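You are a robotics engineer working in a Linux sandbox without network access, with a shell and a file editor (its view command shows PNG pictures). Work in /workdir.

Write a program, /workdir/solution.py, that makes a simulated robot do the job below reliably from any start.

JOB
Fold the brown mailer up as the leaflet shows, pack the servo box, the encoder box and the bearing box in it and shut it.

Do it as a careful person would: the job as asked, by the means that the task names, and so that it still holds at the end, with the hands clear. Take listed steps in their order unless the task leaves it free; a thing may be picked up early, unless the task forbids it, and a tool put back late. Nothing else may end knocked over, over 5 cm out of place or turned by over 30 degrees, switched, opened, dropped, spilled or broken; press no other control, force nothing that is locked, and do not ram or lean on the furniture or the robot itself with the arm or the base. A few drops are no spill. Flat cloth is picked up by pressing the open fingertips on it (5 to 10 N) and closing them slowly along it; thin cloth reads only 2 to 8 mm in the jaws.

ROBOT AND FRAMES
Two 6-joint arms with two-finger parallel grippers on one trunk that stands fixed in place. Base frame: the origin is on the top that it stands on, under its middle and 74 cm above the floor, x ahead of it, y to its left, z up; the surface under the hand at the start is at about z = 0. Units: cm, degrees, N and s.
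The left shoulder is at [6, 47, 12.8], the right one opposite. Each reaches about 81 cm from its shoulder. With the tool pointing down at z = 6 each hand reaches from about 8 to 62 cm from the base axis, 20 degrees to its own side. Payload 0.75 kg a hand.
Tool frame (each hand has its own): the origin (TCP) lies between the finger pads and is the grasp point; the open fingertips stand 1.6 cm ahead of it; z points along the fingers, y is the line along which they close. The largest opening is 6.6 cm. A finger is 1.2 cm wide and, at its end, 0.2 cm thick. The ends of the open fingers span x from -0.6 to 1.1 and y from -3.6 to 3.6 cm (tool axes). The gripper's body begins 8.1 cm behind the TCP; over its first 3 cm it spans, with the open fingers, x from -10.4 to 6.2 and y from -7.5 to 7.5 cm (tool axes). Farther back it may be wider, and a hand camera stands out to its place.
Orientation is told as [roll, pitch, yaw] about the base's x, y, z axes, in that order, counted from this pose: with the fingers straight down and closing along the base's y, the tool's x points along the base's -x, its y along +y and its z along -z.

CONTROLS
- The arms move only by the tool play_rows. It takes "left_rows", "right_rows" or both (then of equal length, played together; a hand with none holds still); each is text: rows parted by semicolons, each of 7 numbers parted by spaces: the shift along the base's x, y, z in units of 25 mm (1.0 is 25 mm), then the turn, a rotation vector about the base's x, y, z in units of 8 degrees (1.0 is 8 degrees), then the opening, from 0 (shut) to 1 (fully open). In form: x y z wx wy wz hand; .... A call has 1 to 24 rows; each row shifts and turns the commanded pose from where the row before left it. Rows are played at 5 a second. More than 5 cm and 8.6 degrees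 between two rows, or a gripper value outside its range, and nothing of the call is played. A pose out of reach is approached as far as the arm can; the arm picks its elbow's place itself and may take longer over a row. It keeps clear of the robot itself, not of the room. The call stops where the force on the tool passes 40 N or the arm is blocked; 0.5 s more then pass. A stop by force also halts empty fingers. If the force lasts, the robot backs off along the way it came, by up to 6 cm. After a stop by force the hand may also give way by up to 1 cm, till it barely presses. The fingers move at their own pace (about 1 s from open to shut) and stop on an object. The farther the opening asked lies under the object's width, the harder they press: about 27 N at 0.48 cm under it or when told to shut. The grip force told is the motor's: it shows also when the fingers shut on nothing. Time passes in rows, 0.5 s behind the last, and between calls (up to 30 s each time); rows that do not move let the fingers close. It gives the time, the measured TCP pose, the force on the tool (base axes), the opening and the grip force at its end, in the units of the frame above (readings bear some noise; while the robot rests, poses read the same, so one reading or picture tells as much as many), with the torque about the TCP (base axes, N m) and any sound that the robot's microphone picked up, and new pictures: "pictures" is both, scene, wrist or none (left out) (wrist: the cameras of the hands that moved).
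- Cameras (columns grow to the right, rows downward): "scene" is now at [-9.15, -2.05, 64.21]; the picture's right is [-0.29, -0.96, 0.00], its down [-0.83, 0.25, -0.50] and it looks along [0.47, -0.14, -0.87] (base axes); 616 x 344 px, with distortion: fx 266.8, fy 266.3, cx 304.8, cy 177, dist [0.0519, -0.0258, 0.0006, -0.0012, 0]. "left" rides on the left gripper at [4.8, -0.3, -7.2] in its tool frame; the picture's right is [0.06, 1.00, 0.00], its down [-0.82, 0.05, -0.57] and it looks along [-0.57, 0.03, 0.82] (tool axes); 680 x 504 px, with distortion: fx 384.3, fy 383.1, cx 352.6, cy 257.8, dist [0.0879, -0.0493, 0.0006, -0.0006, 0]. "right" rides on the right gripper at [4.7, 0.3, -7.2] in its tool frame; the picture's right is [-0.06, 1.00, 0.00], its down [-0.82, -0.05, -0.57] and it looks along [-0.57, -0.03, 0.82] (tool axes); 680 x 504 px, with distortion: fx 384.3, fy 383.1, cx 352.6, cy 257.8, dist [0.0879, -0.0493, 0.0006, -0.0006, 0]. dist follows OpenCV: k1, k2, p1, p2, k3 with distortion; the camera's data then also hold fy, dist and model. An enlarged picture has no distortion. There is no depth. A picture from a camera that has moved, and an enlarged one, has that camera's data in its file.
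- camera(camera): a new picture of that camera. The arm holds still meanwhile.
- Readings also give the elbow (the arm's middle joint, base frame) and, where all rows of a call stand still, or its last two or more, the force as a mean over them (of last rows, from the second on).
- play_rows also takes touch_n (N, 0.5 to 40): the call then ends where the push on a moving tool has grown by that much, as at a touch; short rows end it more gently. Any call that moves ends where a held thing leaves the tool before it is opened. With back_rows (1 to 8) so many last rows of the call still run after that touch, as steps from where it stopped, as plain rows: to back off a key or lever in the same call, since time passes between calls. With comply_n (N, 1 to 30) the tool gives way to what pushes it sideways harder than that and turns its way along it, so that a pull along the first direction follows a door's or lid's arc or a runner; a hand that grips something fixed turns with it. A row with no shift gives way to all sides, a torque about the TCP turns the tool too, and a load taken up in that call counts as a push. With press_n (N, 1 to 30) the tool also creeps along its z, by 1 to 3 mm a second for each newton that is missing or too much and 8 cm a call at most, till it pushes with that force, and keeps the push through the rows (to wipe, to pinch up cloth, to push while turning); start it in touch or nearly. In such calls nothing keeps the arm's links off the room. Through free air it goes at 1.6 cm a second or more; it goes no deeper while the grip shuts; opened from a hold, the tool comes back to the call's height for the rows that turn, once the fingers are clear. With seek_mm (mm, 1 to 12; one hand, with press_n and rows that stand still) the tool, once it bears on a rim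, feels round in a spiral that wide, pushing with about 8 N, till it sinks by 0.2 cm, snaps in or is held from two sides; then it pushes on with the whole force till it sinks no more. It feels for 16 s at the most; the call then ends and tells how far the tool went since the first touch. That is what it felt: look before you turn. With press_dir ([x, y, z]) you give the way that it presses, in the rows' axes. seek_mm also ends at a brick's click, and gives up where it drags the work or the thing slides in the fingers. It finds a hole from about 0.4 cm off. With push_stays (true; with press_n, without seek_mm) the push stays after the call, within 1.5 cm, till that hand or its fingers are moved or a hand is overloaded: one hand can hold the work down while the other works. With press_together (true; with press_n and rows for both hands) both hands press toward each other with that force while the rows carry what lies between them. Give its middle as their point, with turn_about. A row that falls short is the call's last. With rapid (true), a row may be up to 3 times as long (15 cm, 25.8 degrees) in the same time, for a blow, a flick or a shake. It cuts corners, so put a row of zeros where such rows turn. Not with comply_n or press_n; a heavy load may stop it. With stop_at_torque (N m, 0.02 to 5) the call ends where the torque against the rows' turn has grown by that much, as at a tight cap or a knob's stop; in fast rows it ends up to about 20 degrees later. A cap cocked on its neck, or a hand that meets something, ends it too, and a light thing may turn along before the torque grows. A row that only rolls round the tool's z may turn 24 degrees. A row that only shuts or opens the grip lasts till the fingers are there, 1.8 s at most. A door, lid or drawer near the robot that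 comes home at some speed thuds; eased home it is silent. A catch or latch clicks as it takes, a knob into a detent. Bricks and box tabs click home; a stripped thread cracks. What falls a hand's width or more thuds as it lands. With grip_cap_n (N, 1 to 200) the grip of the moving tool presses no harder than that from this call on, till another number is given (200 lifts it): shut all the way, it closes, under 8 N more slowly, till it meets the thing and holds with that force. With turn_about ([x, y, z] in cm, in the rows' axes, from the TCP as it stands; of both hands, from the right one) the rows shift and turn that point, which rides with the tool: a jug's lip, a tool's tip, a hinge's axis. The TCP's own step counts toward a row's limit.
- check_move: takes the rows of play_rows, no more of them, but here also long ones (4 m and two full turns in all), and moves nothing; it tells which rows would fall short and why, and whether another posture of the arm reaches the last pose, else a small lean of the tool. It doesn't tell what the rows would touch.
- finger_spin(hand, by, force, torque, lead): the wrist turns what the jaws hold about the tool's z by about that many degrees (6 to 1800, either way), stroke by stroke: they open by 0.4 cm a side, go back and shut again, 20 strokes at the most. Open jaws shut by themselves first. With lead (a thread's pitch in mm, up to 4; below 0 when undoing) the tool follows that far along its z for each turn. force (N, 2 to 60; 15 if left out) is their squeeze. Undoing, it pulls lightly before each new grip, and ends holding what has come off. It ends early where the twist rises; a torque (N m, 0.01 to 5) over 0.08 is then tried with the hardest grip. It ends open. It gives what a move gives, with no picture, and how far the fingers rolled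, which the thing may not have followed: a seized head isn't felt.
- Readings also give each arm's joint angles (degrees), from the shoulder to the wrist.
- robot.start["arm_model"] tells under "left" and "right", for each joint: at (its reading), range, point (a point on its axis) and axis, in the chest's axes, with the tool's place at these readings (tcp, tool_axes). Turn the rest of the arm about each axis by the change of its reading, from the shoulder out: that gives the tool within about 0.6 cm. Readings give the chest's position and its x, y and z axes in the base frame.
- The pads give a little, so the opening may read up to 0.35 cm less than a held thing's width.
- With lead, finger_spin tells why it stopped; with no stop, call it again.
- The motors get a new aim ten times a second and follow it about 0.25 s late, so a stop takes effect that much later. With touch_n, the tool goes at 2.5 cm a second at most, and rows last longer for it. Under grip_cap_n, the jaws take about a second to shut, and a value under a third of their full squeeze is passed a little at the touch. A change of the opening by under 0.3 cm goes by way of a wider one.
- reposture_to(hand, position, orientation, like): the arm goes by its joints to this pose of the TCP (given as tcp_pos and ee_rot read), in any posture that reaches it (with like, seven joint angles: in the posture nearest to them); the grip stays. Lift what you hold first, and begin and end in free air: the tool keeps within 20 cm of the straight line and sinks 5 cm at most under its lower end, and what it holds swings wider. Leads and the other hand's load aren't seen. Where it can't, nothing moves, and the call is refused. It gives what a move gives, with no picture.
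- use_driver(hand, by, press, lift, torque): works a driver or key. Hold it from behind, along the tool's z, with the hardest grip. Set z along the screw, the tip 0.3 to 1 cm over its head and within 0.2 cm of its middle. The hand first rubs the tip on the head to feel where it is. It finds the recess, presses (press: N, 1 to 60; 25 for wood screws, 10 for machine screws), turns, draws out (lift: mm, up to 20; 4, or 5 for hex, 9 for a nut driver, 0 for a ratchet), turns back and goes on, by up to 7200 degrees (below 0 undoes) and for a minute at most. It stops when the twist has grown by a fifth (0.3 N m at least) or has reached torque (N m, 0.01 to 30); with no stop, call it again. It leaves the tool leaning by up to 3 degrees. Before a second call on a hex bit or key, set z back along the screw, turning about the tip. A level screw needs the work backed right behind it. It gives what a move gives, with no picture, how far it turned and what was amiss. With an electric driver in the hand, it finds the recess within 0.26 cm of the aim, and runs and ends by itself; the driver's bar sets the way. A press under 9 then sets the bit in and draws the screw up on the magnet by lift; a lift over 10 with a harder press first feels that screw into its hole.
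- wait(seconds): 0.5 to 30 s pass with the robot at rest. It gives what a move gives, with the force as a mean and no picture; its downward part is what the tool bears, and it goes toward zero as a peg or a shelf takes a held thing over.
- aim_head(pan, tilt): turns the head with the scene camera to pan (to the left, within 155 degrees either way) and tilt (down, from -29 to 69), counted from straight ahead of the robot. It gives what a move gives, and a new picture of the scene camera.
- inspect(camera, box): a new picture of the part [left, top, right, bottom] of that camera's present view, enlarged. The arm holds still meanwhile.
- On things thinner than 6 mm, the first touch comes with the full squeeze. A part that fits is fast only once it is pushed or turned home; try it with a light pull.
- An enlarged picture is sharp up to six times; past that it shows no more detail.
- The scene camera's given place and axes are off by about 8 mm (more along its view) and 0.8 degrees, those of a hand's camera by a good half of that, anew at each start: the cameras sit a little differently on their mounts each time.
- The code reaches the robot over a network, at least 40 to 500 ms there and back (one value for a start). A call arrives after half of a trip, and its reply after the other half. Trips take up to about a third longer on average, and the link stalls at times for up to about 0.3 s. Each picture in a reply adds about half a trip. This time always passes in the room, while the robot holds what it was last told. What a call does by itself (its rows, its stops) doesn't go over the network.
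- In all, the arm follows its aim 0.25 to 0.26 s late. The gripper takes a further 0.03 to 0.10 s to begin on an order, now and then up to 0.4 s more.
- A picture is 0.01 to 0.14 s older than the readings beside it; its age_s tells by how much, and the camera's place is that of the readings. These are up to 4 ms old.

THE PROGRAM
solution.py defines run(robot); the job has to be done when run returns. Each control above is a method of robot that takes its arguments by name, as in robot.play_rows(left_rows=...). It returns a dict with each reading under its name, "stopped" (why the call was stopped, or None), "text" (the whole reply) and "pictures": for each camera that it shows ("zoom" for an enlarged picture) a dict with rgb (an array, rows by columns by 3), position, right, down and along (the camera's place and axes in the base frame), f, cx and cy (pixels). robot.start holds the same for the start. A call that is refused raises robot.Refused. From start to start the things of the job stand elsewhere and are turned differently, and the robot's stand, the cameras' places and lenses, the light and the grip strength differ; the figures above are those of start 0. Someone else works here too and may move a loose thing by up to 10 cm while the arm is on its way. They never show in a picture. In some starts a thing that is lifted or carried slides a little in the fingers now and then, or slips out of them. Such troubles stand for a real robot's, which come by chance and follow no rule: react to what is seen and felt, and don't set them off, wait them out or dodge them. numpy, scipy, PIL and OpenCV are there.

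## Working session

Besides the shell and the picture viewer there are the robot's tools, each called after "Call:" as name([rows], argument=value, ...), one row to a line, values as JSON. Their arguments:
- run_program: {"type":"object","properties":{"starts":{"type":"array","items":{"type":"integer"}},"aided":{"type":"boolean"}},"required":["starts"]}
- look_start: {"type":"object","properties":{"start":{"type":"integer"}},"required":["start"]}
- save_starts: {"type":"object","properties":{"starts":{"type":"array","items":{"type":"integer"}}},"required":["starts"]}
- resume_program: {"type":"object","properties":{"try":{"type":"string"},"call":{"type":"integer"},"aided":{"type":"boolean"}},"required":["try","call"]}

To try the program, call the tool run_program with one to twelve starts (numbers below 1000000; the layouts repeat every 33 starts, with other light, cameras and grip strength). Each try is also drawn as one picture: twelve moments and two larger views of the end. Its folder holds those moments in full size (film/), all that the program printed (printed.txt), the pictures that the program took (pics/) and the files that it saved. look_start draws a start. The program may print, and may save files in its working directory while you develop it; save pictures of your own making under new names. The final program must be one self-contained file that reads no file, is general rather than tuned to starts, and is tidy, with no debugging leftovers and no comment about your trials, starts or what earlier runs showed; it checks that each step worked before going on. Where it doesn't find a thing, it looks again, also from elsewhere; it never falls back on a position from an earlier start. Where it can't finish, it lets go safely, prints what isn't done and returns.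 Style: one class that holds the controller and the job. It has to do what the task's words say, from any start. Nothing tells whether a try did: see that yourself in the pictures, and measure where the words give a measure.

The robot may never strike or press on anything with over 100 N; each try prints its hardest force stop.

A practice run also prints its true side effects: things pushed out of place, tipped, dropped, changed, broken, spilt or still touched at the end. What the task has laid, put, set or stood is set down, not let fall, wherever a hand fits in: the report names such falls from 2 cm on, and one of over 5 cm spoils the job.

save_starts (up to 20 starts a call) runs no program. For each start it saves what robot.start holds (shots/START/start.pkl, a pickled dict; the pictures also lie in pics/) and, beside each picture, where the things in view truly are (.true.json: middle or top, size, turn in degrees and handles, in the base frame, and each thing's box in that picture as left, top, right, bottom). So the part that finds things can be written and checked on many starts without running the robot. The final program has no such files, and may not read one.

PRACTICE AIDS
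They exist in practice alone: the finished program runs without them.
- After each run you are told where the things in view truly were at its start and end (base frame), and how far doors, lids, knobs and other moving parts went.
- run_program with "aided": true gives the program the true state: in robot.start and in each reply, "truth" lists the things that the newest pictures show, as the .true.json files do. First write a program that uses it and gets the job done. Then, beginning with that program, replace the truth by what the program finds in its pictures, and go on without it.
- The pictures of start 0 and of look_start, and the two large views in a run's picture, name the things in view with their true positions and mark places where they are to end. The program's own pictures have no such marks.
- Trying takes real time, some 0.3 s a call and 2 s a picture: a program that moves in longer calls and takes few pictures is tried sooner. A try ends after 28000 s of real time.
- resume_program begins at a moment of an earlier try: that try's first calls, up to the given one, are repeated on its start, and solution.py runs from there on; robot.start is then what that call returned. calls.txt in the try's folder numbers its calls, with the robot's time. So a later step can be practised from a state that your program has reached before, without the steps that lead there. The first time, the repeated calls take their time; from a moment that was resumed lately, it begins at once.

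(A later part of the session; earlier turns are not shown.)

```bash
cd /workdir; mkdir -p src
cat > src/00_head.py <<'EOF'
"""Folds a roll-end mailer from its flat blank, packs three small boxes in it and shuts it.

Units are cm and degrees. The mailer's own frame has its origin in the middle of the floor,
x toward the front wall (the one with the notch) and z up.
"""
from types import SimpleNamespace

import cv2
import numpy as np
from scipy.optimize import least_squares
from scipy.spatial.transform import Rotation

HANDS = ("left", "right")
JOINTS = [0, 1, 3, 4, 5, 6]
FULL_OPENING = 6.6
TIP = 1.6
X, Y, Z = np.eye(3)

# How far each joint trails its aim: dead band, its growth with the weight's torque, and sag.
DEAD_BAND = np.array([0.2, 0.42, 0.45, 0.32, 0.3, 0.32])
DEAD_BAND_PER_NM = np.array([0, 0.12, 0, 0, 0, 0])
SAG_PER_NM = np.array([0, 0.22, 0.08, 0.66, 0.3, 0])


class Failure(Exception):
    """A step did not work and cannot be made good."""


def vec(*values):
    return np.array(values, float)


def unit(v):
    v = np.asarray(v, float)
    return v / np.linalg.norm(v)


def cos(degrees):
    return np.cos(np.radians(degrees))


def sin(degrees):
    return np.sin(np.radians(degrees))


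def skew(v):
    return np.array([[0, -v[2], v[1]], [v[2], 0, -v[0]], [-v[1], v[0], 0]])


def turn(axis, degrees):
    """Rotation matrix about a unit axis."""
    k = skew(axis)
    return np.eye(3) + sin(degrees) * k + (1 - cos(degrees)) * k @ k


def from_rotvec(degrees):
    return Rotation.from_rotvec(degrees, degrees=True).as_matrix()


def to_rotvec(matrix):
    return Rotation.from_matrix(matrix).as_rotvec(degrees=True)


def tool_axes(along, closing):
    """Tool orientation with the fingers along one direction and closing along another."""
    z = unit(along)
    y = unit(closing - z * np.dot(closing, z))
    return np.column_stack([np.cross(y, z), y, z])


def read_axes(roll_pitch_yaw):
    return Rotation.from_euler("xyz", roll_pitch_yaw, degrees=True).as_matrix() @ np.diag([-1.0, 1, -1])


def forward(arm, q):
    """TCP, tool axes, joint points and joint axes of an arm at the joint angles q."""
    rot, shift = np.eye(3), np.zeros(3)
    points, axes = np.empty((6, 3)), np.empty((6, 3))
    for i in range(6):
        points[i], axes[i] = rot @ arm.points[i] + shift, rot @ arm.axes[i]
        rot = rot @ turn(arm.axes[i], q[i] - arm.at[i])
        shift = points[i] - rot @ arm.points[i]
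    return rot @ arm.tcp + shift, rot @ arm.tool, points, axes


def inverse(arm, tcp, tool, q):
    """Joint angles near q that bring the TCP to a pose, and what is left of the error."""
    q = np.array(q, float)
    for _ in range(40):
        place, rot, points, axes = forward(arm, q)
        error = np.r_[tcp - place, 20 * np.radians(to_rotvec(tool @ rot.T))]
        if np.linalg.norm(error) < 2e-3:
            break
        jac = np.vstack([np.cross(axes, place - points).T, 20 * axes.T])
        step = np.degrees(jac.T @ np.linalg.solve(jac @ jac.T + 0.01 * np.eye(6), error))
        q += step / max(1, np.abs(step).max() / 20)
    return q, np.linalg.norm(error)


def weight_torque(arm, q):
    """Torque (N m) of the arm's own weight about each joint."""
    tcp, tool, points, axes = forward(arm, q)
    torque = np.zeros(6)
    for centre, mass, count in ((points[2], 0.8, 2), (points[4], 0.6, 3), (tcp - 12 * tool[:, 2], 0.7, 6)):
        lever = centre - points[:count]
        torque[:count] += 0.0981 * mass * (lever[:, 0] * axes[:count, 1] - lever[:, 1] * axes[:count, 0])
    return torque
EOF
cat > src/20_motion.py <<'EOF'


class MailerJob:
    """The controller of both arms and the job that it does with them."""

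    def __init__(self, robot):
        self.robot = robot
        self.reply = robot.start
        self.arms = {hand: self.describe_arm(hand) for hand in HANDS}

    # ---------------------------------------------------------------- readings

    def describe_arm(self, hand):
        start = self.robot.start
        model, chest = start["arm_model"][hand], np.array(start["chest position"])
        axes = np.array(model["axis"])[JOINTS]
        arm = SimpleNamespace(
            at=np.array(model["at"])[JOINTS], limits=np.array(model["range"])[JOINTS],
            points=np.array(model["point"])[JOINTS] + chest, axes=axes / np.linalg.norm(axes, axis=1)[:, None],
            tcp=np.array(model["tcp"]) + chest, tool=Rotation.from_matrix(np.array(model["tool_axes"]).T).as_matrix(),
            offsets=np.zeros(6), mount=np.zeros(6), opening=start[hand + "_opening"], trust=0.0)
        arm.q = arm.at.copy()
        arm.aim = arm.q - SAG_PER_NM * weight_torque(arm, arm.q)
        arm.asked = min(arm.opening, FULL_OPENING)
        arm.goal = arm.q.copy()
        return arm

    def call(self, name, **args):
        """Calls a control and takes in the readings that come back."""
        reply = getattr(self.robot, name)(**args)
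        if "left_tcp_pos" in reply:
            self.reply = reply
            for hand, arm in self.arms.items():
                q = np.array(reply[hand + "_joint angles"])[JOINTS]
                exact, _ = inverse(arm, np.array(reply[hand + "_tcp_pos"]), read_axes(reply[hand + "_ee_rot"]), q)
                arm.q = exact if np.abs(exact - q).max() < 0.5 else q
                arm.opening = reply[hand + "_opening"]
        return reply

    def pose(self, hand):
        """Where the middle of the fingertips truly is, and the tool's axes."""
        arm = self.arms[hand]
        tcp, tool = forward(arm, arm.q + arm.offsets)[:2]
        return tcp + TIP * tool[:, 2], tool

    def goal(self, hand):
        """The fingertips' pose that the last move was meant to end in."""
        arm = self.arms[hand]
        tcp, tool = forward(arm, arm.goal + arm.offsets)[:2]
        return tcp + TIP * tool[:, 2], tool

    # ---------------------------------------------------------------- motion

    def line(self, hand, poses, step=2.5):
        """Joint path (with openings) along straight lines through poses (tip, axes, opening)."""
        arm = self.arms[hand]
        (tip, tool), opening, q = self.goal(hand), arm.asked, arm.goal + arm.offsets
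        path = []
        for pose in poses:
            to_tip, to_tool, to_opening = (tuple(pose) + (None, None))[:3]
            to_tip = tip if to_tip is None else np.asarray(to_tip, float)
            to_tool = tool if to_tool is None else to_tool
            opening = opening if to_opening is None else to_opening
            swing = to_rotvec(to_tool @ tool.T)
            count = int(np.ceil(max(np.linalg.norm(to_tip - tip) / step, np.linalg.norm(swing) / 5, 1e-9)))
            for share in np.arange(1, count + 1) / count:
                axes = from_rotvec(swing * share) @ tool
                q, error = inverse(arm, tip + (to_tip - tip) * share - TIP * axes[:, 2], axes, q)
                if error > 0.3 or np.any(np.abs(q - arm.offsets - arm.limits.mean(1)) > np.ptp(arm.limits, axis=1) / 2):
                    raise Failure(f"the {hand} hand cannot reach {np.round(to_tip, 1)}")
                path.append((q - arm.offsets, opening))
            tip, tool = to_tip, to_tool
        return path

    def rows(self, arm, path):
        """Rows that make the arm follow a joint path, with its lag and sag made up for."""
        tcp, tool = forward(arm, arm.aim)[:2]
        last, rows = arm.q, []
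        torque = weight_torque(arm, last)
        side = np.clip((arm.aim + SAG_PER_NM * torque - last) / (DEAD_BAND + DEAD_BAND_PER_NM * abs(torque)), -1, 1)
        for q, opening in path:
            torque = weight_torque(arm, q)
            side = np.clip(side + (q - last) / 0.06, -1, 1)
            aim = q + side * (DEAD_BAND + DEAD_BAND_PER_NM * abs(torque)) - SAG_PER_NM * torque
            to_tcp, to_tool = forward(arm, aim)[:2]
            shift, swing = to_tcp - tcp, to_rotvec(to_tool @ tool.T)
            excess = max(1, np.linalg.norm(shift) / 4.9, np.linalg.norm(swing) / 8.5)
            shift, swing = shift / excess, swing / excess
            tcp, tool, last = tcp + shift, from_rotvec(swing) @ tool, q
            rows.append(" ".join(f"{v:.4f}" for v in (*shift / 2.5, *swing / 8, opening / FULL_OPENING)))
        arm.aim = inverse(arm, tcp, tool, aim)[0]
        arm.goal, arm.asked = path[-1]
        return ";".join(rows)

    def play(self, paths, free=False, **options):
        """Plays joint paths, one for each hand named. Tells whether they ran to their end."""
        length = max(len(path) for path in paths.values())
        paths = {hand: path + path[-1:] * (length - len(path)) for hand, path in paths.items()}
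        for first in range(0, length, 24):
            before = {hand: self.arms[hand].q for hand in paths}
            rows = {hand + "_rows": self.rows(self.arms[hand], path[first:first + 24]) for hand, path in paths.items()}
            reply = self.call("play_rows", **rows, **options)
            for hand in paths:
                arm = self.arms[hand]
                if reply["stopped"]:
                    arm.aim, arm.goal, arm.trust = arm.q.copy(), arm.q.copy(), 0.0
                elif free or any(key.startswith(hand + " hand out of reach") for key in reply):
                    moved = np.abs(arm.q - before[hand]) > 0.3
                    arm.aim += np.where(moved, (arm.q - arm.goal) * (1 - 0.7 * arm.trust), 0)
                    arm.trust = max(arm.trust, float(moved[:3].all()))
            if reply["stopped"]:
                return False
        return True

    def move(self, hand, *poses, step=2.5, free=False, **options):
        return self.play({hand: self.line(hand, poses, step)}, free, **options)
EOF
cat > dev/devjob.py <<'EOF'


import pickle, os
np.set_printoptions(precision=2, suppress=True, linewidth=200)
class DevJob(MailerJob):
    tag = ''
    def __init__(self, robot):
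        self.log = [dict(robot.start, tag='start', call='start')]
        super().__init__(robot)
    def call(self, name, **args):
        r = super().call(name, **args)
        self.log.append(dict(r, tag=self.tag, call=name, args=args, q={h: a.q + a.offsets for h, a in self.arms.items()}, goal={h: a.goal + a.offsets for h, a in self.arms.items()}))
        if r.get('stopped'): print('STOP', len(self.log) - 1, r['stopped'][:95])
        return r
    def save(self): pickle.dump(self.log, open('log.pkl', 'wb'))
    def show(self, h, tag=''):
        p, R = self.pose(h); g, G = self.goal(h)
        print(tag, h[0], 'goal', g, 'err', p - g, 'rot', round(float(np.linalg.norm(to_rotvec(R @ G.T))), 1), 'F', np.round(self.reply[h + '_force']), 'op', self.arms[h].opening)
    def zoom(self, P, half=70, tag=''):
        c = [l['pictures']['scene'] for l in self.log if 'scene' in (l.get('pictures') or {})][-1]
        d = np.asarray(P, float) - c['position']; u = c['cx'] + c['f'] * (d @ c['right']) / (d @ c['along']); v = c['cy'] + c['f'] * (d @ c['down']) / (d @ c['along'])
        hw, hh = half, half * 344 / 616; u = min(max(u, hw), 616 - hw); v = min(max(v, hh), 344 - hh)
        self.tag = tag
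        r = self.call('inspect', camera='scene', box=[int(u - hw), int(v - hh), int(u + hw), int(v + hh)]); self.tag = ''
        self.tell(r, tag); return r
    def tell(self, r, tag=''):
        A = {t['name'][13:].replace('right ', 'R').replace('left ', 'L').replace(' wall', '').replace(' ', ''): round(t['now']) for t in r.get('truth', []) if 'now' in t}
        M = [(t['centre'], t['yaw'], t['tilt']) for t in r.get('truth', []) if t['name'] == 'brown mailer']
        print('  #%d' % (len(self.log) - 1), tag, ' '.join(f'{k}={v}' for k, v in A.items() if v), *M)
EOF
cat > tools/build.py <<'EOF'
import sys,glob
s=''.join(open(f).read() for f in sorted(glob.glob('/workdir/src/*.py')))
if len(sys.argv)>1: s+=open('/workdir/dev/devjob.py').read()+'\n\n'+open('/workdir/dev/'+sys.argv[1]+'.py').read()
compile(s,'solution.py','exec')
open('/workdir/solution.py','w').write(s)
EOF
cat > dev/e4.py <<'EOF'
def run(robot):
    d = DevJob(robot)
    d.arms['left'].offsets=vec(.06,.26,-.1,-.72,.45,.95); d.arms['right'].offsets=vec(1.18,.36,-.07,-3.24,-.42,.67)
    try:
        d.call('aim_head',pan=0,tilt=69)
        R=tool_axes([0,.1,-1],Y)
        d.move('right',([19.5,-4,6],R,0),free=True); d.show('right')
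        for z in (2,1,0.6,0.3,0,-0.3,-0.6): d.move('right',([19.5,-4,z],),step=0.4,free=z>0.9); d.show('right')
        R=tool_axes([0,-cos(70),-sin(70)],Y); off=R@vec(0,3.4,0)
        d.move('left',(vec(19.5,23,6)-off,R),free=True); d.show('left'); print(off)
        for z in (2,1,0.6,0.3,0,-0.3): d.move('left',(vec(19.5,23,z)-off,),step=0.4,free=z>0.9); d.show('left',z)
        d.move('left',(vec(19.5,23,0.05)-off,)); d.show('left')
        for y in (22.3,21.8,21.5,21.2): d.move('left',(vec(19.5,y,0.05)-off,),step=0.2); d.show('left',y)
        d.zoom((19.5,14,3),tag='touch')
        for z in (0.4,0.8,1.5,2.5): d.move('left',(vec(19.5,21.2-z*z*0.1,z)-off,),step=0.15); d.show('left',z); d.zoom((19.5,14,3),tag=f'z{z}')
    finally: d.save()
EOF
python3 tools/build.py e4
```

```text
(no output)
```

Call:
run_program(starts=[1], aided=true)

```text
start 1: the program ran to its end; ended at 36 s after 30 calls; force stops 1, the hardest at 40 N; side effects: none; picture: runs/011_start1/film.png
truly, at the start (base frame, cm): brown mailer middle [19.6, -4.1, 0.2], turned 90.0 degrees; servo box middle [28.1, -50.8, 0.9], turned 49.0 degrees; brown mailer inside top [19.2, -4.2, 0.3], turned 90.0 degrees; encoder box middle [31.8, 18.3, 0.8], turned 112.0 degrees; bearing box middle [1.8, 20.1, 0.8], turned 39.0 degrees; brown mailer right front ear middle [29.6, 9.4, 0.2], turned to -0.0 degrees (shut 90.0, open 0.0); brown mailer right outer wall middle [19.4, 10.4, 0.2], turned to -0.0 degrees (shut 90.0, open 0.0); brown mailer front wall middle [29.8, -4.1, 0.2], turned to 0.0 degrees (shut 90.0, open 0.0); brown mailer right wall top middle [19.4, 14.3, 0.2], turned to 0.0 degrees (shut 90.0, open 0.0); brown mailer left front ear middle [29.8, -17.6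, 0.2], turned to -0.0 degrees (shut 90.0, open 0.0); brown mailer right inner wall middle [19.4, 18.3, 0.2], turned to 0.0 degrees (shut 90.0, open 0.0); brown mailer left inner wall middle [19.7, -26.6, 0.2], turned to 0.0 degrees (shut 90.0, open 0.0); brown mailer left wall top middle [19.7, -22.6, 0.2], turned to 0.0 degrees (shut 90.0, open 0.0); brown mailer left outer wall middle [19.7, -18.6, 0.2], turned to 0.0 degrees (shut 90.0, open 0.0); brown mailer right back ear middle [9.3, 9.3, 0.2], turned to 0.0 degrees (shut 90.0, open 0.0); brown mailer back wall middle [9.2, -4.2, 0.2], turned to -0.0 degrees (shut 90.0, open 0.0)
truly, at the end (base frame, cm): brown mailer middle [19.6, -4.6, 0.2], turned 90.0 degrees; servo box middle [28.1, -50.8, 0.9], turned 49.0 degrees; brown mailer inside top [19.2, -4.6, 0.3], turned 90.0 degrees; encoder box middle [31.8, 18.3, 0.8], turned 112.0 degrees; bearing box middle [1.8, 20.1, 0.8], turned 39.0 degrees; brown mailer right inner wall middle [19.5, 17.8, 0.2], turned to 0.1 degrees (shut 90.0, open 0.0); brown mailer right wall top middle [19.5, 13.9, 0.2], turned to 0.1 degrees (shut 90.0, open 0.0); brown mailer right outer wall middle [19.6, 9.9, 0.2], turned to -0.0 degrees (shut 90.0, open 0.0); brown mailer front wall middle [29.8, -4.6, 0.2], turned to 0.1 degrees (shut 90.0, open 0.0); brown mailer back wall middle [9.2, -4.6, 0.2], turned to 0.0 degrees (shut 90.0, open 0.0); brown mailer right front ear middle [29.7, 8.9, 0.2], turned to 0.0 degrees (shut 90.0, open 0.0); brown mailer right back ear middle [9.4, 8.9, 0.2], turned to 0.0 degrees (shut 90.0, open 0.0); brown mailer left outer wall middle [19.6, -19.1, 0.2], turned to 0.0 degrees (shut 90.0, open 0.0); brown mailer left front ear middle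 [29.8, -18.1, 0.2], turned to 0.0 degrees (shut 90.0, open 0.0); brown mailer left back ear middle [9.4, -18.1, 0.2], turned to 0.0 degrees (shut 90.0, open 0.0); brown mailer left wall top middle [19.6, -23.1, 0.2], turned to 0.0 degrees (shut 90.0, open 0.0)
truly, parts that move: brown mailer right front ear turns from 90 (shut) to 0 (open) degrees: -0 at the start, -0 to -0 on the way, 0 at the end; brown mailer right outer wall turns from 90 (shut) to 0 (open) degrees: -0 at the start, -0 to -0 on the way, -0 at the end; brown mailer front wall turns from 90 (shut) to 0 (open) degrees: 0 at the start, 0 to 0.1 on the way, 0.1 at the end; brown mailer right wall top turns from 90 (shut) to 0 (open) degrees: 0 at the start, 0 to 0.1 on the way, 0.1 at the end; brown mailer left front ear turns from 90 (shut) to 0 (open) degrees: -0 at the start, -0 to -0 on the way, 0 at the end; brown mailer right inner wall turns from 90 (shut) to 0 (open) degrees: 0 at the start, 0 to 0.1 on the way, 0.1 at the end; brown mailer left inner wall turns from 90 (shut) to 0 (open) degrees: 0 at the start, 0 to 0 on the way, 0 at the end; brown mailer left wall top turns from 90 (shut) to 0 (open) degrees: 0 at the start, 0 to 0 on the way, 0 at the end
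 r goal [19.5 -4.   6. ] err [-0.16  0.1  -0.34] rot 0.6 F [ -2. -10.   2.] op 0.0
 r goal [19.5 -4.   2. ] err [ 0.04 -0.04  0.01] rot 0.9 F [-0.  2.  6.] op 0.0
 r goal [19.5 -4.   1. ] err [ 0.02 -0.06 -0.  ] rot 0.2 F [-0.  3.  5.] op 0.0
 r goal [19.5 -4.   0.6] err [ 0.12 -0.06 -0.05] rot 0.4 F [-0. -0.  4.] op 0.0
 r goal [19.5 -4.   0.3] err [ 0.11 -0.01  0.14] rot 0.2 F [ -3. -10.   9.] op 0.0
 r goal [19.5 -4.   0. ] err [0.12 0.09 0.44] rot 0.4 F [ 1.  1. 14.] op 0.0
 r goal [19.5 -4.  -0.3] err [0.14 0.19 0.73] rot 0.7 F [ 3.  3. 17.] op 0.0
 r goal [19.5 -4.  -0.6] err [0.13 0.2  1.03] rot 0.8 F [-1. -5. 20.] op 0.0
 l goal [19.5  19.81  7.16] err [ 0.13 -0.02 -0.28] rot 0.7 F [  8. -11.  -2.] op 6.6
[ 0.    3.19 -1.16]
2 l goal [19.5  19.81  3.16] err [-0.2  -0.11 -0.1 ] rot 0.3 F [ 3. -0.  8.] op 6.6
1 l goal [19.5  19.81  2.16] err [ 0.03 -0.05 -0.11] rot 0.2 F [ 1. -2.  8.] op 6.6
0.6 l goal [19.5  19.81  1.76] err [ 0.01  0.1  -0.16] rot 0.2 F [ 2. -2.  8.] op 6.6
0.3 l goal [19.5  19.81  1.46] err [ 0.08 -0.08 -0.03] rot 0.4 F [-1.  4.  6.] op 6.6
0 l goal [19.5  19.81  1.16] err [ 0.04 -0.06  0.06] rot 0.5 F [ 3. -3. 18.] op 6.58
-0.3 l goal [19.5  19.81  0.86] err [ 0.04 -0.06  0.36] rot 0.7 F [ 2.  3. 32.] op 6.62
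 l goal [19.5  19.81  1.21] err [ 0.06 -0.02  0.01] rot 0.6 F [-5.  8.  2.] op 6.56
22.3 l goal [19.5  19.1   1.21] err [ 0.    0.59 -0.05] rot 0.8 F [-7. 28. 16.] op 6.59
21.8 l goal [19.5  18.6   1.21] err [-0.07  0.6  -0.04] rot 0.8 F [-6. 28. 16.] op 6.59
STOP 20 stopped in row 2 (left hand): the force on the tool passed its limit at 40 N (the readings are 
21.5 l goal [19.47 19.06  1.16] err [0. 0. 0.] rot 0.0 F [ 1. -1. -0.] op 6.6
21.2 l goal [19.5  18.    1.21] err [0.02 0.06 0.29] rot 0.6 F [-6. 12.  2.] op 6.6
  #22 touch  ([19.6, -4.6, 0.2], 90.0, 0)
0.4 l goal [19.5  17.99  1.56] err [-0.02 -0.27  0.32] rot 0.6 F [ -3.   0. -12.] op 6.6
  #24 z0.4  ([19.6, -4.6, 0.2], 90.0, 0)
0.8 l goal [19.5  17.94  1.96] err [ 0.05 -0.09  0.38] rot 0.9 F [ -2.  -0. -11.] op 6.6
  #26 z0.8  ([19.6, -4.6, 0.2], 90.0, 0)
1.5 l goal [19.5  17.78  2.66] err [ 0.08 -0.12  0.37] rot 0.8 F [  0.   0. -12.] op 6.6
  #28 z1.5  ([19.6, -4.6, 0.2], 90.0, 0)
2.5 l goal [19.5  17.38  3.66] err [ 0.14 -0.08  0.33] rot 0.5 F [ -0.   0. -12.] op 6.6
  #30 z2.5  ([19.6, -4.6, 0.2], 90.0, 0)
```

```bash
cd /workdir; cat > dev/e4.py <<'EOF'
def run(robot):
    d = DevJob(robot)
    d.arms['left'].offsets=vec(.06,.26,-.1,-.72,.45,.95); d.arms['right'].offsets=vec(1.18,.36,-.07,-3.24,-.42,.67)
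    def sh(tag):
        p,R=d.pose('left'); g,G=d.goal('left'); print('  ',tag,'goal',(g+G@vec(0,3.3,0))[1:],'tip',(p+R@vec(0,3.3,0))[1:],'F',np.round(d.reply['left_force']))
    try:
        r=d.call('aim_head',pan=0,tilt=69)
        R=tool_axes([0,.1,-1],Y)
        d.move('right',([19.5,-4,6],R,0),free=True)
        d.move('right',([19.5,-4,1],),free=True)
        d.move('right',([19.5,-4,-0.7],),step=0.4); d.show('right')
        for tilt,z0,over in ((10,0.05,0.5),(10,0.0,0.9),(30,0.1,0.5)):
            ye=[t['centre'][1] for t in r['truth'] if t['name']=='brown mailer'][0]+25.9
            print('tilt',tilt,'edge',ye)
            R=tool_axes([0,-sin(tilt),-cos(tilt)],Y); off=R@vec(0,3.3,0)
            d.move('left',(vec(19.5,ye+1.5,4)-off,R),free=True)
            d.move('left',(vec(19.5,ye+0.9,1.5)-off,),free=True)
            d.move('left',(vec(19.5,ye+0.6,0.6)-off,),step=0.3,free=True)
            d.move('left',(vec(19.5,ye+0.4,z0)-off,),step=0.15); sh('down')
            d.move('left',(vec(19.5,ye-over,z0)-off,),step=0.15); sh('push')
            d.move('left',(vec(19.5,ye-over,0.5)-off,),step=0.1); sh('up')
            r=d.zoom((19.5,14,3),tag='up')
            d.move('left',(vec(19.5,ye-over-0.1,1.5)-off,),step=0.15); sh('up')
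            r=d.zoom((19.5,14,3),tag='up')
            if max(t.get('now',0) for t in r['truth'])>3: break
    finally: d.save()
EOF
python3 tools/build.py e4
```

```text
(no output)
```

Call:
run_program(starts=[1], aided=true)

```text
start 1: the program ran to its end; ended at 43 s after 31 calls; force stops 0; side effects: spares is still touched; spares right inner is still touched; picture: runs/012_start1/film.png
truly, at the start (base frame, cm): brown mailer middle [19.6, -4.1, 0.2], turned 90.0 degrees; servo box middle [28.1, -50.8, 0.9], turned 49.0 degrees; brown mailer inside top [19.2, -4.2, 0.3], turned 90.0 degrees; encoder box middle [31.8, 18.3, 0.8], turned 112.0 degrees; bearing box middle [1.8, 20.1, 0.8], turned 39.0 degrees; brown mailer right front ear middle [29.6, 9.4, 0.2], turned to -0.0 degrees (shut 90.0, open 0.0); brown mailer right outer wall middle [19.4, 10.4, 0.2], turned to -0.0 degrees (shut 90.0, open 0.0); brown mailer front wall middle [29.8, -4.1, 0.2], turned to 0.0 degrees (shut 90.0, open 0.0); brown mailer right wall top middle [19.4, 14.3, 0.2], turned to 0.0 degrees (shut 90.0, open 0.0); brown mailer left front ear middle [29.8, -17.6, 0.2], turned to -0.0 degrees (shut 90.0, open 0.0); brown mailer right inner wall middle [19.4, 18.3, 0.2], turned to 0.0 degrees (shut 90.0, open 0.0); brown mailer left inner wall middle [19.7, -26.6, 0.2], turned to 0.0 degrees (shut 90.0, open 0.0); brown mailer left wall top middle [19.7, -22.6, 0.2], turned to 0.0 degrees (shut 90.0, open 0.0); brown mailer left outer wall middle [19.7, -18.6, 0.2], turned to 0.0 degrees (shut 90.0, open 0.0); brown mailer right back ear middle [9.3, 9.3, 0.2], turned to 0.0 degrees (shut 90.0, open 0.0); brown mailer back wall middle [9.2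, -4.2, 0.2], turned to -0.0 degrees (shut 90.0, open 0.0)
truly, at the end (base frame, cm): brown mailer middle [19.7, -3.8, 0.2], turned 90.0 degrees; servo box middle [28.1, -50.8, 0.9], turned 49.0 degrees; brown mailer inside top [19.3, -3.8, 0.3], turned 90.0 degrees; encoder box middle [31.8, 18.3, 0.8], turned 112.0 degrees; bearing box middle [1.8, 20.1, 0.8], turned 39.0 degrees; brown mailer right inner wall middle [19.5, 18.5, 0.8], turned to 1.8 degrees (shut 90.0, open 0.0); brown mailer right wall top middle [19.5, 14.6, 0.4], turned to 2.0 degrees (shut 90.0, open 0.0); brown mailer right outer wall middle [19.6, 10.7, 0.3], turned to 2.1 degrees (shut 90.0, open 0.0); brown mailer front wall middle [30.0, -3.8, 0.2], turned to 0.0 degrees (shut 90.0, open 0.0); brown mailer back wall middle [9.4, -3.9, 0.2], turned to 0.0 degrees (shut 90.0, open 0.0); brown mailer left outer wall middle [19.8, -18.3, 0.2], turned to 0.0 degrees (shut 90.0, open 0.0); brown mailer right front ear middle [29.7, 9.7, 0.2], turned to 0.0 degrees (shut 90.0, open 0.0); brown mailer right back ear middle [9.4, 9.6, 0.2], turned to 0.0 degrees (shut 90.0, open 0.0); brown mailer left front ear middle [30.0, -17.3, 0.2], turned to 0.0 degrees (shut 90.0, open 0.0); brown mailer left back ear middle [9.6, -17.4, 0.2], turned to 0.0 degrees (shut 90.0, open 0.0); brown mailer left wall top middle [19.8, -22.3, 0.2], turned to -0.0 degrees (shut 90.0, open 0.0)
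truly, parts that move: brown mailer right front ear turns from 90 (shut) to 0 (open) degrees: -0 at the start, -0 to -0 on the way, 0 at the end; brown mailer right outer wall turns from 90 (shut) to 0 (open) degrees: -0 at the start, -0 to 2.2 on the way, 2.1 at the end; brown mailer front wall turns from 90 (shut) to 0 (open) degrees: 0 at the start, 0 to 0 on the way, 0 at the end; brown mailer right wall top turns from 90 (shut) to 0 (open) degrees: 0 at the start, 0 to 2.9 on the way, 2 at the end; brown mailer left front ear turns from 90 (shut) to 0 (open) degrees: -0 at the start, -0 to -0 on the way, 0 at the end; brown mailer right inner wall turns from 90 (shut) to 0 (open) degrees: 0 at the start, 0 to 2.8 on the way, 1.8 at the end; brown mailer left inner wall turns from 90 (shut) to 0 (open) degrees: 0 at the start, 0 to 0 on the way, 0 at the end; brown mailer left wall top turns from 90 (shut) to 0 (open) degrees: 0 at the start, 0 to 0 on the way, -0 at the end
 r goal [19.5 -4.  -0.7] err [0.12 0.17 1.12] rot 1.1 F [-1.  0. 22.] op 0.0
tilt 10 edge 21.799999999999997
   down goal [22.2   0.05] tip [22.2   0.04] F [-5. 12.  5.]
   push goal [21.3   0.05] tip [22.1   0.03] F [-8. 25. 11.]
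   up goal [21.3  0.5] tip [22.04  0.16] F [ 2.  4. -7.]
  #11 up  ([19.7, -3.8, 0.2], 90.0, 0)
   up goal [21.2  1.5] tip [22.01  1.12] F [  1.   9. -12.]
  #13 up Rinner=2 Rwalltop=2 Router=2 ([19.7, -3.8, 0.2], 90.0, 0)
tilt 10 edge 22.099999999999998
   down goal [22.5 -0. ] tip [22.29  0.09] F [-0.  2.  6.]
   push goal [21.2 -0. ] tip [22.02  0.02] F [-8. 27. 12.]
   up goal [21.2  0.5] tip [22.01  0.07] F [  1.  10. -13.]
  #20 up Rinner=1 Rwalltop=1 ([19.7, -3.8, 0.2], 90.0, 0)
   up goal [21.1  1.5] tip [21.94  1.01] F [  0.  12. -13.]
  #22 up Rinner=3 Rwalltop=3 Router=2 ([19.7, -3.8, 0.2], 90.0, 0)
tilt 30 edge 22.099999999999998
   down goal [22.5  0.1] tip [22.56  0.11] F [ 0.  8. 14.]
   push goal [21.6  0.1] tip [22.06  0.1 ] F [-9. 32. 17.]
   up goal [21.6  0.5] tip [22.03  0.2 ] F [ -0.  10. -10.]
  #29 up  ([19.7, -3.8, 0.2], 90.0, 0)
   up goal [21.5  1.5] tip [22.02  1.04] F [  1.  10. -12.]
  #31 up Rinner=2 Rwalltop=2 Router=2 ([19.7, -3.8, 0.2], 90.0, 0)
```

```bash
cd /workdir
cat > dev/e5.py <<'EOF'
def run(robot):
    d = DevJob(robot)
    d.arms['left'].offsets=vec(.06,.26,-.1,-.72,.45,.95); d.arms['right'].offsets=vec(1.18,.36,-.07,-3.24,-.42,.67)
    try:
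        r=d.call('aim_head',pan=0,tilt=69)
        R=tool_axes([0,.6,-1],Y)
        d.move('right',([16,-10,6],R,0),free=True)
        d.move('right',([16,-10,1],),free=True)
        d.move('right',([16,-10,-0.7],),step=0.4); r=d.zoom((26,0,3),90)
        xh=[t['centre'][0] for t in r['truth'] if t['name']=='brown mailer'][0]+6.65
        R=tool_axes([-sin(10),-0.2,-cos(10)],X); off=R@vec(0,3.3,0)
        P=lambda x,z:(vec(xh+x,3,z)-off,)
        d.move('left',(P(9,5)[0],R),free=True)
        d.move('left',P(8.2,1.5),free=True)
        d.move('left',P(7.9,0.7),step=0.3,free=True)
        d.move('left',P(7.7,0.15),P(6.6,0.15),step=0.15); d.show('left')
        d.move('left',P(6.55,0.6),P(6.4,1.6),step=0.15)
        d.zoom((26,0,3),90,tag='up')
        d.move('left',P(6.0,2.8),P(5.0,3.8),step=0.3)
        d.zoom((26,0,3),90,tag='up')
        for x in (4.5,2.2,0.2,-1.3,-3,-4.5):
            z=min(4.5,np.sqrt(max(5.6**2-x*x,0))) if x<0 else 4.2
            d.move('left',P(x,z),step=0.5); d.zoom((26,0,3),90,tag=f'held {x}')
            d.move('left',P(max(x,-1),4.3),P(min(x+5,8),4.2),step=1); d.zoom((26,0,3),90,tag='free')
        d.call('wait',seconds=30); d.zoom((26,0,3),90,tag='30s')
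        d.call('wait',seconds=30);d.call('wait',seconds=30); d.zoom((26,0,3),90,tag='90s')
    finally: d.save()
EOF
python3 tools/build.py e5
```

```text
(no output)
```

Call:
run_program(starts=[1], aided=true)

```text
start 1: the program ran to its end; ended at 145 s after 42 calls; force stops 0; side effects: spares is still touched; picture: runs/013_start1/film.png
truly, at the start (base frame, cm): brown mailer middle [19.6, -4.1, 0.2], turned 90.0 degrees; servo box middle [28.1, -50.8, 0.9], turned 49.0 degrees; brown mailer inside top [19.2, -4.2, 0.3], turned 90.0 degrees; encoder box middle [31.8, 18.3, 0.8], turned 112.0 degrees; bearing box middle [1.8, 20.1, 0.8], turned 39.0 degrees; brown mailer right front ear middle [29.6, 9.4, 0.2], turned to -0.0 degrees (shut 90.0, open 0.0); brown mailer right outer wall middle [19.4, 10.4, 0.2], turned to -0.0 degrees (shut 90.0, open 0.0); brown mailer front wall middle [29.8, -4.1, 0.2], turned to 0.0 degrees (shut 90.0, open 0.0); brown mailer right wall top middle [19.4, 14.3, 0.2], turned to 0.0 degrees (shut 90.0, open 0.0); brown mailer left front ear middle [29.8, -17.6, 0.2], turned to -0.0 degrees (shut 90.0, open 0.0); brown mailer right inner wall middle [19.4, 18.3, 0.2], turned to 0.0 degrees (shut 90.0, open 0.0); brown mailer left inner wall middle [19.7, -26.6, 0.2], turned to 0.0 degrees (shut 90.0, open 0.0); brown mailer left wall top middle [19.7, -22.6, 0.2], turned to 0.0 degrees (shut 90.0, open 0.0); brown mailer left outer wall middle [19.7, -18.6, 0.2], turned to 0.0 degrees (shut 90.0, open 0.0); brown mailer right back ear middle [9.3, 9.3, 0.2], turned to 0.0 degrees (shut 90.0, open 0.0); brown mailer back wall middle [9.2, -4.2, 0.2], turned to -0.0 degrees (shut 90.0, open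 0.0)
truly, at the end (base frame, cm): brown mailer middle [19.8, -3.5, 0.2], turned 91.0 degrees; servo box middle [28.1, -50.8, 0.9], turned 49.0 degrees; brown mailer inside top [19.4, -3.6, 0.3], turned 91.0 degrees; encoder box middle [31.8, 18.3, 0.8], turned 112.0 degrees; bearing box middle [1.8, 20.1, 0.8], turned 39.0 degrees; brown mailer left outer wall middle [19.9, -18.0, 0.2], turned to 0.0 degrees (shut 90.0, open 0.0); brown mailer back wall middle [9.5, -3.6, 0.2], turned to 0.0 degrees (shut 90.0, open 0.0); brown mailer left back ear middle [9.8, -17.1, 0.2], turned to 0.0 degrees (shut 90.0, open 0.0); brown mailer right front ear middle [29.9, 10.0, 0.2], turned to -0.0 degrees (shut 90.0, open 0.0); brown mailer right outer wall middle [19.7, 11.0, 0.2], turned to 0.0 degrees (shut 90.0, open 0.0); brown mailer front wall middle [30.1, -3.5, 0.2], turned to -0.0 degrees (shut 90.0, open 0.0); brown mailer left wall top middle [20.0, -22.0, 0.2], turned to -0.0 degrees (shut 90.0, open 0.0); brown mailer right wall top middle [19.7, 14.9, 0.2], turned to -0.0 degrees (shut 90.0, open 0.0); brown mailer left front ear middle [30.1, -17.0, 0.2], turned to 0.0 degrees (shut 90.0, open 0.0); brown mailer left inner wall middle [20.0, -26.0, 0.2], turned to -0.0 degrees (shut 90.0, open 0.0); brown mailer right back ear middle [9.5, 9.9, 0.2], turned to 0.0 degrees (shut 90.0, open 0.0)
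truly, parts that move: brown mailer right front ear turns from 90 (shut) to 0 (open) degrees: -0 at the start, -0 to -0 on the way, -0 at the end; brown mailer right outer wall turns from 90 (shut) to 0 (open) degrees: -0 at the start, -0 to -0 on the way, 0 at the end; brown mailer front wall turns from 90 (shut) to 0 (open) degrees: 0 at the start, 0 to 0 on the way, -0 at the end; brown mailer right wall top turns from 90 (shut) to 0 (open) degrees: 0 at the start, 0 to 0 on the way, -0 at the end; brown mailer left front ear turns from 90 (shut) to 0 (open) degrees: -0 at the start, -0 to -0 on the way, 0 at the end; brown mailer right inner wall turns from 90 (shut) to 0 (open) degrees: 0 at the start, 0 to 0 on the way, -0 at the end; brown mailer left inner wall turns from 90 (shut) to 0 (open) degrees: 0 at the start, 0 to 0 on the way, -0 at the end; brown mailer left wall top turns from 90 (shut) to 0 (open) degrees: 0 at the start, 0 to 0 on the way, -0 at the end
  #5   ([19.7, -3.6, 0.2], 90.0, 0)
 l goal [29.7   3.11  0.7 ] err [ 0.21 -0.07  0.3 ] rot 0.7 F [ 14. -18.  -3.] op 6.6
  #11 up  ([19.8, -3.6, 0.2], 90.0, 0)
  #13 up  ([19.8, -3.6, 0.2], 90.0, 0)
  #15 held 4.5  ([19.8, -3.6, 0.2], 90.0, 0)
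  #17 free  ([19.8, -3.6, 0.2], 90.0, 0)
  #19 held 2.2  ([19.8, -3.6, 0.2], 90.0, 0)
  #21 free  ([19.8, -3.6, 0.2], 90.0, 0)
  #23 held 0.2  ([19.8, -3.6, 0.2], 90.0, 0)
  #25 free  ([19.8, -3.6, 0.2], 90.0, 0)
  #27 held -1.3  ([19.8, -3.6, 0.2], 90.0, 0)
  #29 free  ([19.8, -3.6, 0.2], 90.0, 0)
  #31 held -3  ([19.8, -3.6, 0.2], 90.0, 0)
  #33 free  ([19.8, -3.6, 0.2], 90.0, 0)
  #35 held -4.5  ([19.8, -3.6, 0.2], 90.0, 0)
  #37 free  ([19.8, -3.6, 0.2], 90.0, 0)
  #39 30s  ([19.8, -3.6, 0.2], 90.0, 0)
  #42 90s  ([19.8, -3.5, 0.2], 91.0, 0)
```

```bash
cd /workdir; python3 - <<'EOF'
s=open('dev/e5.py').read()
s=s.replace("d.move('left',P(7.7,0.15),P(6.6,0.15),step=0.15); d.show('left')","d.move('left',P(7.7,-0.1),step=0.15); d.show('left'); d.move('left',P(6.5,-0.1),step=0.15); d.show('left')")
s=s.replace("-0.2,-cos(10)","0,-cos(10)").replace("d.zoom((26,0,3),90,tag='up')\n        d.move('left',P(6.0","r=d.zoom((26,0,3),90,tag='up'); d.show('left')\n        if max(t.get('now',0) for t in r['truth'])<3: return\n        d.move('left',P(6.0")
open('dev/e5.py','w').write(s)
EOF
python3 tools/build.py e5
```

```text
(no output)
```

Call:
run_program(starts=[1], aided=true)

```text
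start 1: the program ran to its end; ended at 21 s after 12 calls; force stops 0; side effects: spares is still touched; picture: runs/014_start1/film.png
truly, at the start (base frame, cm): brown mailer middle [19.6, -4.1, 0.2], turned 90.0 degrees; servo box middle [28.1, -50.8, 0.9], turned 49.0 degrees; brown mailer inside top [19.2, -4.2, 0.3], turned 90.0 degrees; encoder box middle [31.8, 18.3, 0.8], turned 112.0 degrees; bearing box middle [1.8, 20.1, 0.8], turned 39.0 degrees; brown mailer right front ear middle [29.6, 9.4, 0.2], turned to -0.0 degrees (shut 90.0, open 0.0); brown mailer right outer wall middle [19.4, 10.4, 0.2], turned to -0.0 degrees (shut 90.0, open 0.0); brown mailer front wall middle [29.8, -4.1, 0.2], turned to 0.0 degrees (shut 90.0, open 0.0); brown mailer right wall top middle [19.4, 14.3, 0.2], turned to 0.0 degrees (shut 90.0, open 0.0); brown mailer left front ear middle [29.8, -17.6, 0.2], turned to -0.0 degrees (shut 90.0, open 0.0); brown mailer right inner wall middle [19.4, 18.3, 0.2], turned to 0.0 degrees (shut 90.0, open 0.0); brown mailer left inner wall middle [19.7, -26.6, 0.2], turned to 0.0 degrees (shut 90.0, open 0.0); brown mailer left wall top middle [19.7, -22.6, 0.2], turned to 0.0 degrees (shut 90.0, open 0.0); brown mailer left outer wall middle [19.7, -18.6, 0.2], turned to 0.0 degrees (shut 90.0, open 0.0); brown mailer right back ear middle [9.3, 9.3, 0.2], turned to 0.0 degrees (shut 90.0, open 0.0); brown mailer back wall middle [9.2, -4.2, 0.2], turned to -0.0 degrees (shut 90.0, open 0.0)
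truly, at the end (base frame, cm): brown mailer middle [19.7, -3.6, 0.2], turned 90.0 degrees; servo box middle [28.1, -50.8, 0.9], turned 49.0 degrees; brown mailer inside top [19.3, -3.6, 0.3], turned 90.0 degrees; encoder box middle [31.8, 18.3, 0.8], turned 112.0 degrees; bearing box middle [1.8, 20.1, 0.8], turned 39.0 degrees; brown mailer front wall middle [30.0, -3.5, 0.2], turned to -0.0 degrees (shut 90.0, open 0.0); brown mailer right front ear middle [29.8, 10.0, 0.2], turned to -0.0 degrees (shut 90.0, open 0.0); brown mailer left outer wall middle [19.8, -18.1, 0.2], turned to 0.0 degrees (shut 90.0, open 0.0); brown mailer back wall middle [9.4, -3.7, 0.2], turned to 0.0 degrees (shut 90.0, open 0.0); brown mailer left back ear middle [9.7, -17.2, 0.2], turned to 0.0 degrees (shut 90.0, open 0.0); brown mailer left wall top middle [19.9, -22.1, 0.2], turned to -0.0 degrees (shut 90.0, open 0.0); brown mailer right outer wall middle [19.6, 10.9, 0.2], turned to 0.0 degrees (shut 90.0, open 0.0); brown mailer left front ear middle [30.0, -17.0, 0.2], turned to 0.0 degrees (shut 90.0, open 0.0); brown mailer right wall top middle [19.6, 14.9, 0.2], turned to -0.0 degrees (shut 90.0, open 0.0); brown mailer left inner wall middle [19.9, -26.0, 0.2], turned to -0.0 degrees (shut 90.0, open 0.0); brown mailer left lid wing middle [-0.7, -16.2, 0.2], turned to 0.0 degrees (shut 90.0, open 0.0)
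truly, parts that move: brown mailer right front ear turns from 90 (shut) to 0 (open) degrees: -0 at the start, -0 to -0 on the way, -0 at the end; brown mailer right outer wall turns from 90 (shut) to 0 (open) degrees: -0 at the start, -0 to -0 on the way, 0 at the end; brown mailer front wall turns from 90 (shut) to 0 (open) degrees: 0 at the start, 0 to 0 on the way, -0 at the end; brown mailer right wall top turns from 90 (shut) to 0 (open) degrees: 0 at the start, 0 to 0 on the way, -0 at the end; brown mailer left front ear turns from 90 (shut) to 0 (open) degrees: -0 at the start, -0 to -0 on the way, 0 at the end; brown mailer right inner wall turns from 90 (shut) to 0 (open) degrees: 0 at the start, 0 to 0 on the way, 0 at the end; brown mailer left inner wall turns from 90 (shut) to 0 (open) degrees: 0 at the start, 0 to 0 on the way, -0 at the end; brown mailer left wall top turns from 90 (shut) to 0 (open) degrees: 0 at the start, 0 to 0 on the way, -0 at the end
  #5   ([19.7, -3.6, 0.2], 90.0, 0)
 l goal [30.8   3.    0.47] err [ 0.03 -0.04  0.07] rot 0.3 F [ 5. -6.  8.] op 6.6
 l goal [29.6   3.    0.47] err [ 0.27 -0.12  0.38] rot 0.5 F [ 15. -21.  -3.] op 6.6
  #12 up  ([19.7, -3.6, 0.2], 90.0, 0)
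 l goal [29.5   3.    2.17] err [0.02 0.05 0.27] rot 0.2 F [ 2. -0. -7.] op 6.6
```

```bash
cd /workdir; sed -i 's/P(6.5,-0.1)/P(7.6,-0.4),P(6.4,-0.4)/; s/P(6.55,0.6),P(6.4,1.6)/P(6.4,0.6),P(6.3,1.6)/' dev/e5.py; python3 tools/build.py e5
```

```text
(no output)
```

Call:
run_program(starts=[1], aided=true)

```text
start 1: the program ran to its end; ended at 23 s after 12 calls; force stops 0; side effects: spares is still touched; picture: runs/015_start1/film.png
truly, at the start (base frame, cm): brown mailer middle [19.6, -4.1, 0.2], turned 90.0 degrees; servo box middle [28.1, -50.8, 0.9], turned 49.0 degrees; brown mailer inside top [19.2, -4.2, 0.3], turned 90.0 degrees; encoder box middle [31.8, 18.3, 0.8], turned 112.0 degrees; bearing box middle [1.8, 20.1, 0.8], turned 39.0 degrees; brown mailer right front ear middle [29.6, 9.4, 0.2], turned to -0.0 degrees (shut 90.0, open 0.0); brown mailer right outer wall middle [19.4, 10.4, 0.2], turned to -0.0 degrees (shut 90.0, open 0.0); brown mailer front wall middle [29.8, -4.1, 0.2], turned to 0.0 degrees (shut 90.0, open 0.0); brown mailer right wall top middle [19.4, 14.3, 0.2], turned to 0.0 degrees (shut 90.0, open 0.0); brown mailer left front ear middle [29.8, -17.6, 0.2], turned to -0.0 degrees (shut 90.0, open 0.0); brown mailer right inner wall middle [19.4, 18.3, 0.2], turned to 0.0 degrees (shut 90.0, open 0.0); brown mailer left inner wall middle [19.7, -26.6, 0.2], turned to 0.0 degrees (shut 90.0, open 0.0); brown mailer left wall top middle [19.7, -22.6, 0.2], turned to 0.0 degrees (shut 90.0, open 0.0); brown mailer left outer wall middle [19.7, -18.6, 0.2], turned to 0.0 degrees (shut 90.0, open 0.0); brown mailer right back ear middle [9.3, 9.3, 0.2], turned to 0.0 degrees (shut 90.0, open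 0.0); brown mailer back wall middle [9.2, -4.2, 0.2], turned to -0.0 degrees (shut 90.0, open 0.0)
truly, at the end (base frame, cm): brown mailer middle [19.5, -3.5, 0.2], turned 92.0 degrees; servo box middle [28.1, -50.8, 0.9], turned 49.0 degrees; brown mailer inside top [19.1, -3.5, 0.3], turned 92.0 degrees; encoder box middle [31.8, 18.3, 0.8], turned 112.0 degrees; bearing box middle [1.8, 20.1, 0.8], turned 39.0 degrees; brown mailer front wall middle [29.8, -3.2, 0.2], turned to 0.4 degrees (shut 90.0, open 0.0); brown mailer right front ear middle [29.3, 10.3, 0.2], turned to 0.0 degrees (shut 90.0, open 0.0); brown mailer left outer wall middle [19.9, -18.0, 0.2], turned to 0.0 degrees (shut 90.0, open 0.0); brown mailer back wall middle [9.2, -3.8, 0.2], turned to 0.0 degrees (shut 90.0, open 0.0); brown mailer left back ear middle [9.7, -17.3, 0.2], turned to 0.0 degrees (shut 90.0, open 0.0); brown mailer left wall top middle [20.1, -22.0, 0.2], turned to -0.0 degrees (shut 90.0, open 0.0); brown mailer right outer wall middle [19.1, 11.0, 0.2], turned to 0.1 degrees (shut 90.0, open 0.0); brown mailer left front ear middle [30.1, -16.7, 0.2], turned to 0.0 degrees (shut 90.0, open 0.0); brown mailer left inner wall middle [20.2, -25.9, 0.2], turned to -0.0 degrees (shut 90.0, open 0.0); brown mailer right wall top middle [19.0, 15.0, 0.2], turned to -0.0 degrees (shut 90.0, open 0.0); brown mailer left lid wing middle [-0.6, -16.5, 0.2], turned to 0.0 degrees (shut 90.0, open 0.0)
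truly, parts that move: brown mailer right front ear turns from 90 (shut) to 0 (open) degrees: -0 at the start, -0 to -0 on the way, 0 at the end; brown mailer right outer wall turns from 90 (shut) to 0 (open) degrees: -0 at the start, -0 to 0.1 on the way, 0.1 at the end; brown mailer front wall turns from 90 (shut) to 0 (open) degrees: 0 at the start, 0 to 0.4 on the way, 0.4 at the end; brown mailer right wall top turns from 90 (shut) to 0 (open) degrees: 0 at the start, 0 to 0 on the way, -0 at the end; brown mailer left front ear turns from 90 (shut) to 0 (open) degrees: -0 at the start, -0 to -0 on the way, 0 at the end; brown mailer right inner wall turns from 90 (shut) to 0 (open) degrees: 0 at the start, 0 to 0 on the way, 0 at the end; brown mailer left inner wall turns from 90 (shut) to 0 (open) degrees: 0 at the start, 0 to 0 on the way, -0 at the end; brown mailer left wall top turns from 90 (shut) to 0 (open) degrees: 0 at the start, 0 to 0 on the way, -0 at the end
  #5   ([19.7, -3.6, 0.2], 90.0, 0)
 l goal [30.8   3.    0.47] err [-0.01 -0.02  0.06] rot 0.2 F [  8. -11.  11.] op 6.56
 l goal [29.5   3.    0.17] err [0.58 0.11 0.4 ] rot 0.8 F [ 18. -22.  -3.] op 6.59
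  #12 up  ([19.5, -3.5, 0.2], 92.0, 0)
 l goal [29.4   3.    2.17] err [-0.03  0.09  0.17] rot 0.1 F [ 1.  2. -9.] op 6.59
```

```bash
cd /workdir; python3 - <<'EOF'
s=open('dev/e5.py').read()
s=s.replace("[16,-10,","[14.5,-2,").replace("tool_axes([0,.6,-1],Y)","tool_axes([0.15,.6,-1],Y)").replace("xh+x,3,z","xh+x,-1,z").replace("-0.7],)","-0.9],)")
s=s.replace("P(7.6,-0.4),P(6.4,-0.4)","P(7.6,-0.3),P(6.3,-0.3)").replace("P(6.4,0.6),P(6.3,1.6)","P(6.3,0.6),P(6.2,1.6)")
open('dev/e5.py','w').write(s)
EOF
python3 tools/build.py e5
```

```text
(no output)
```

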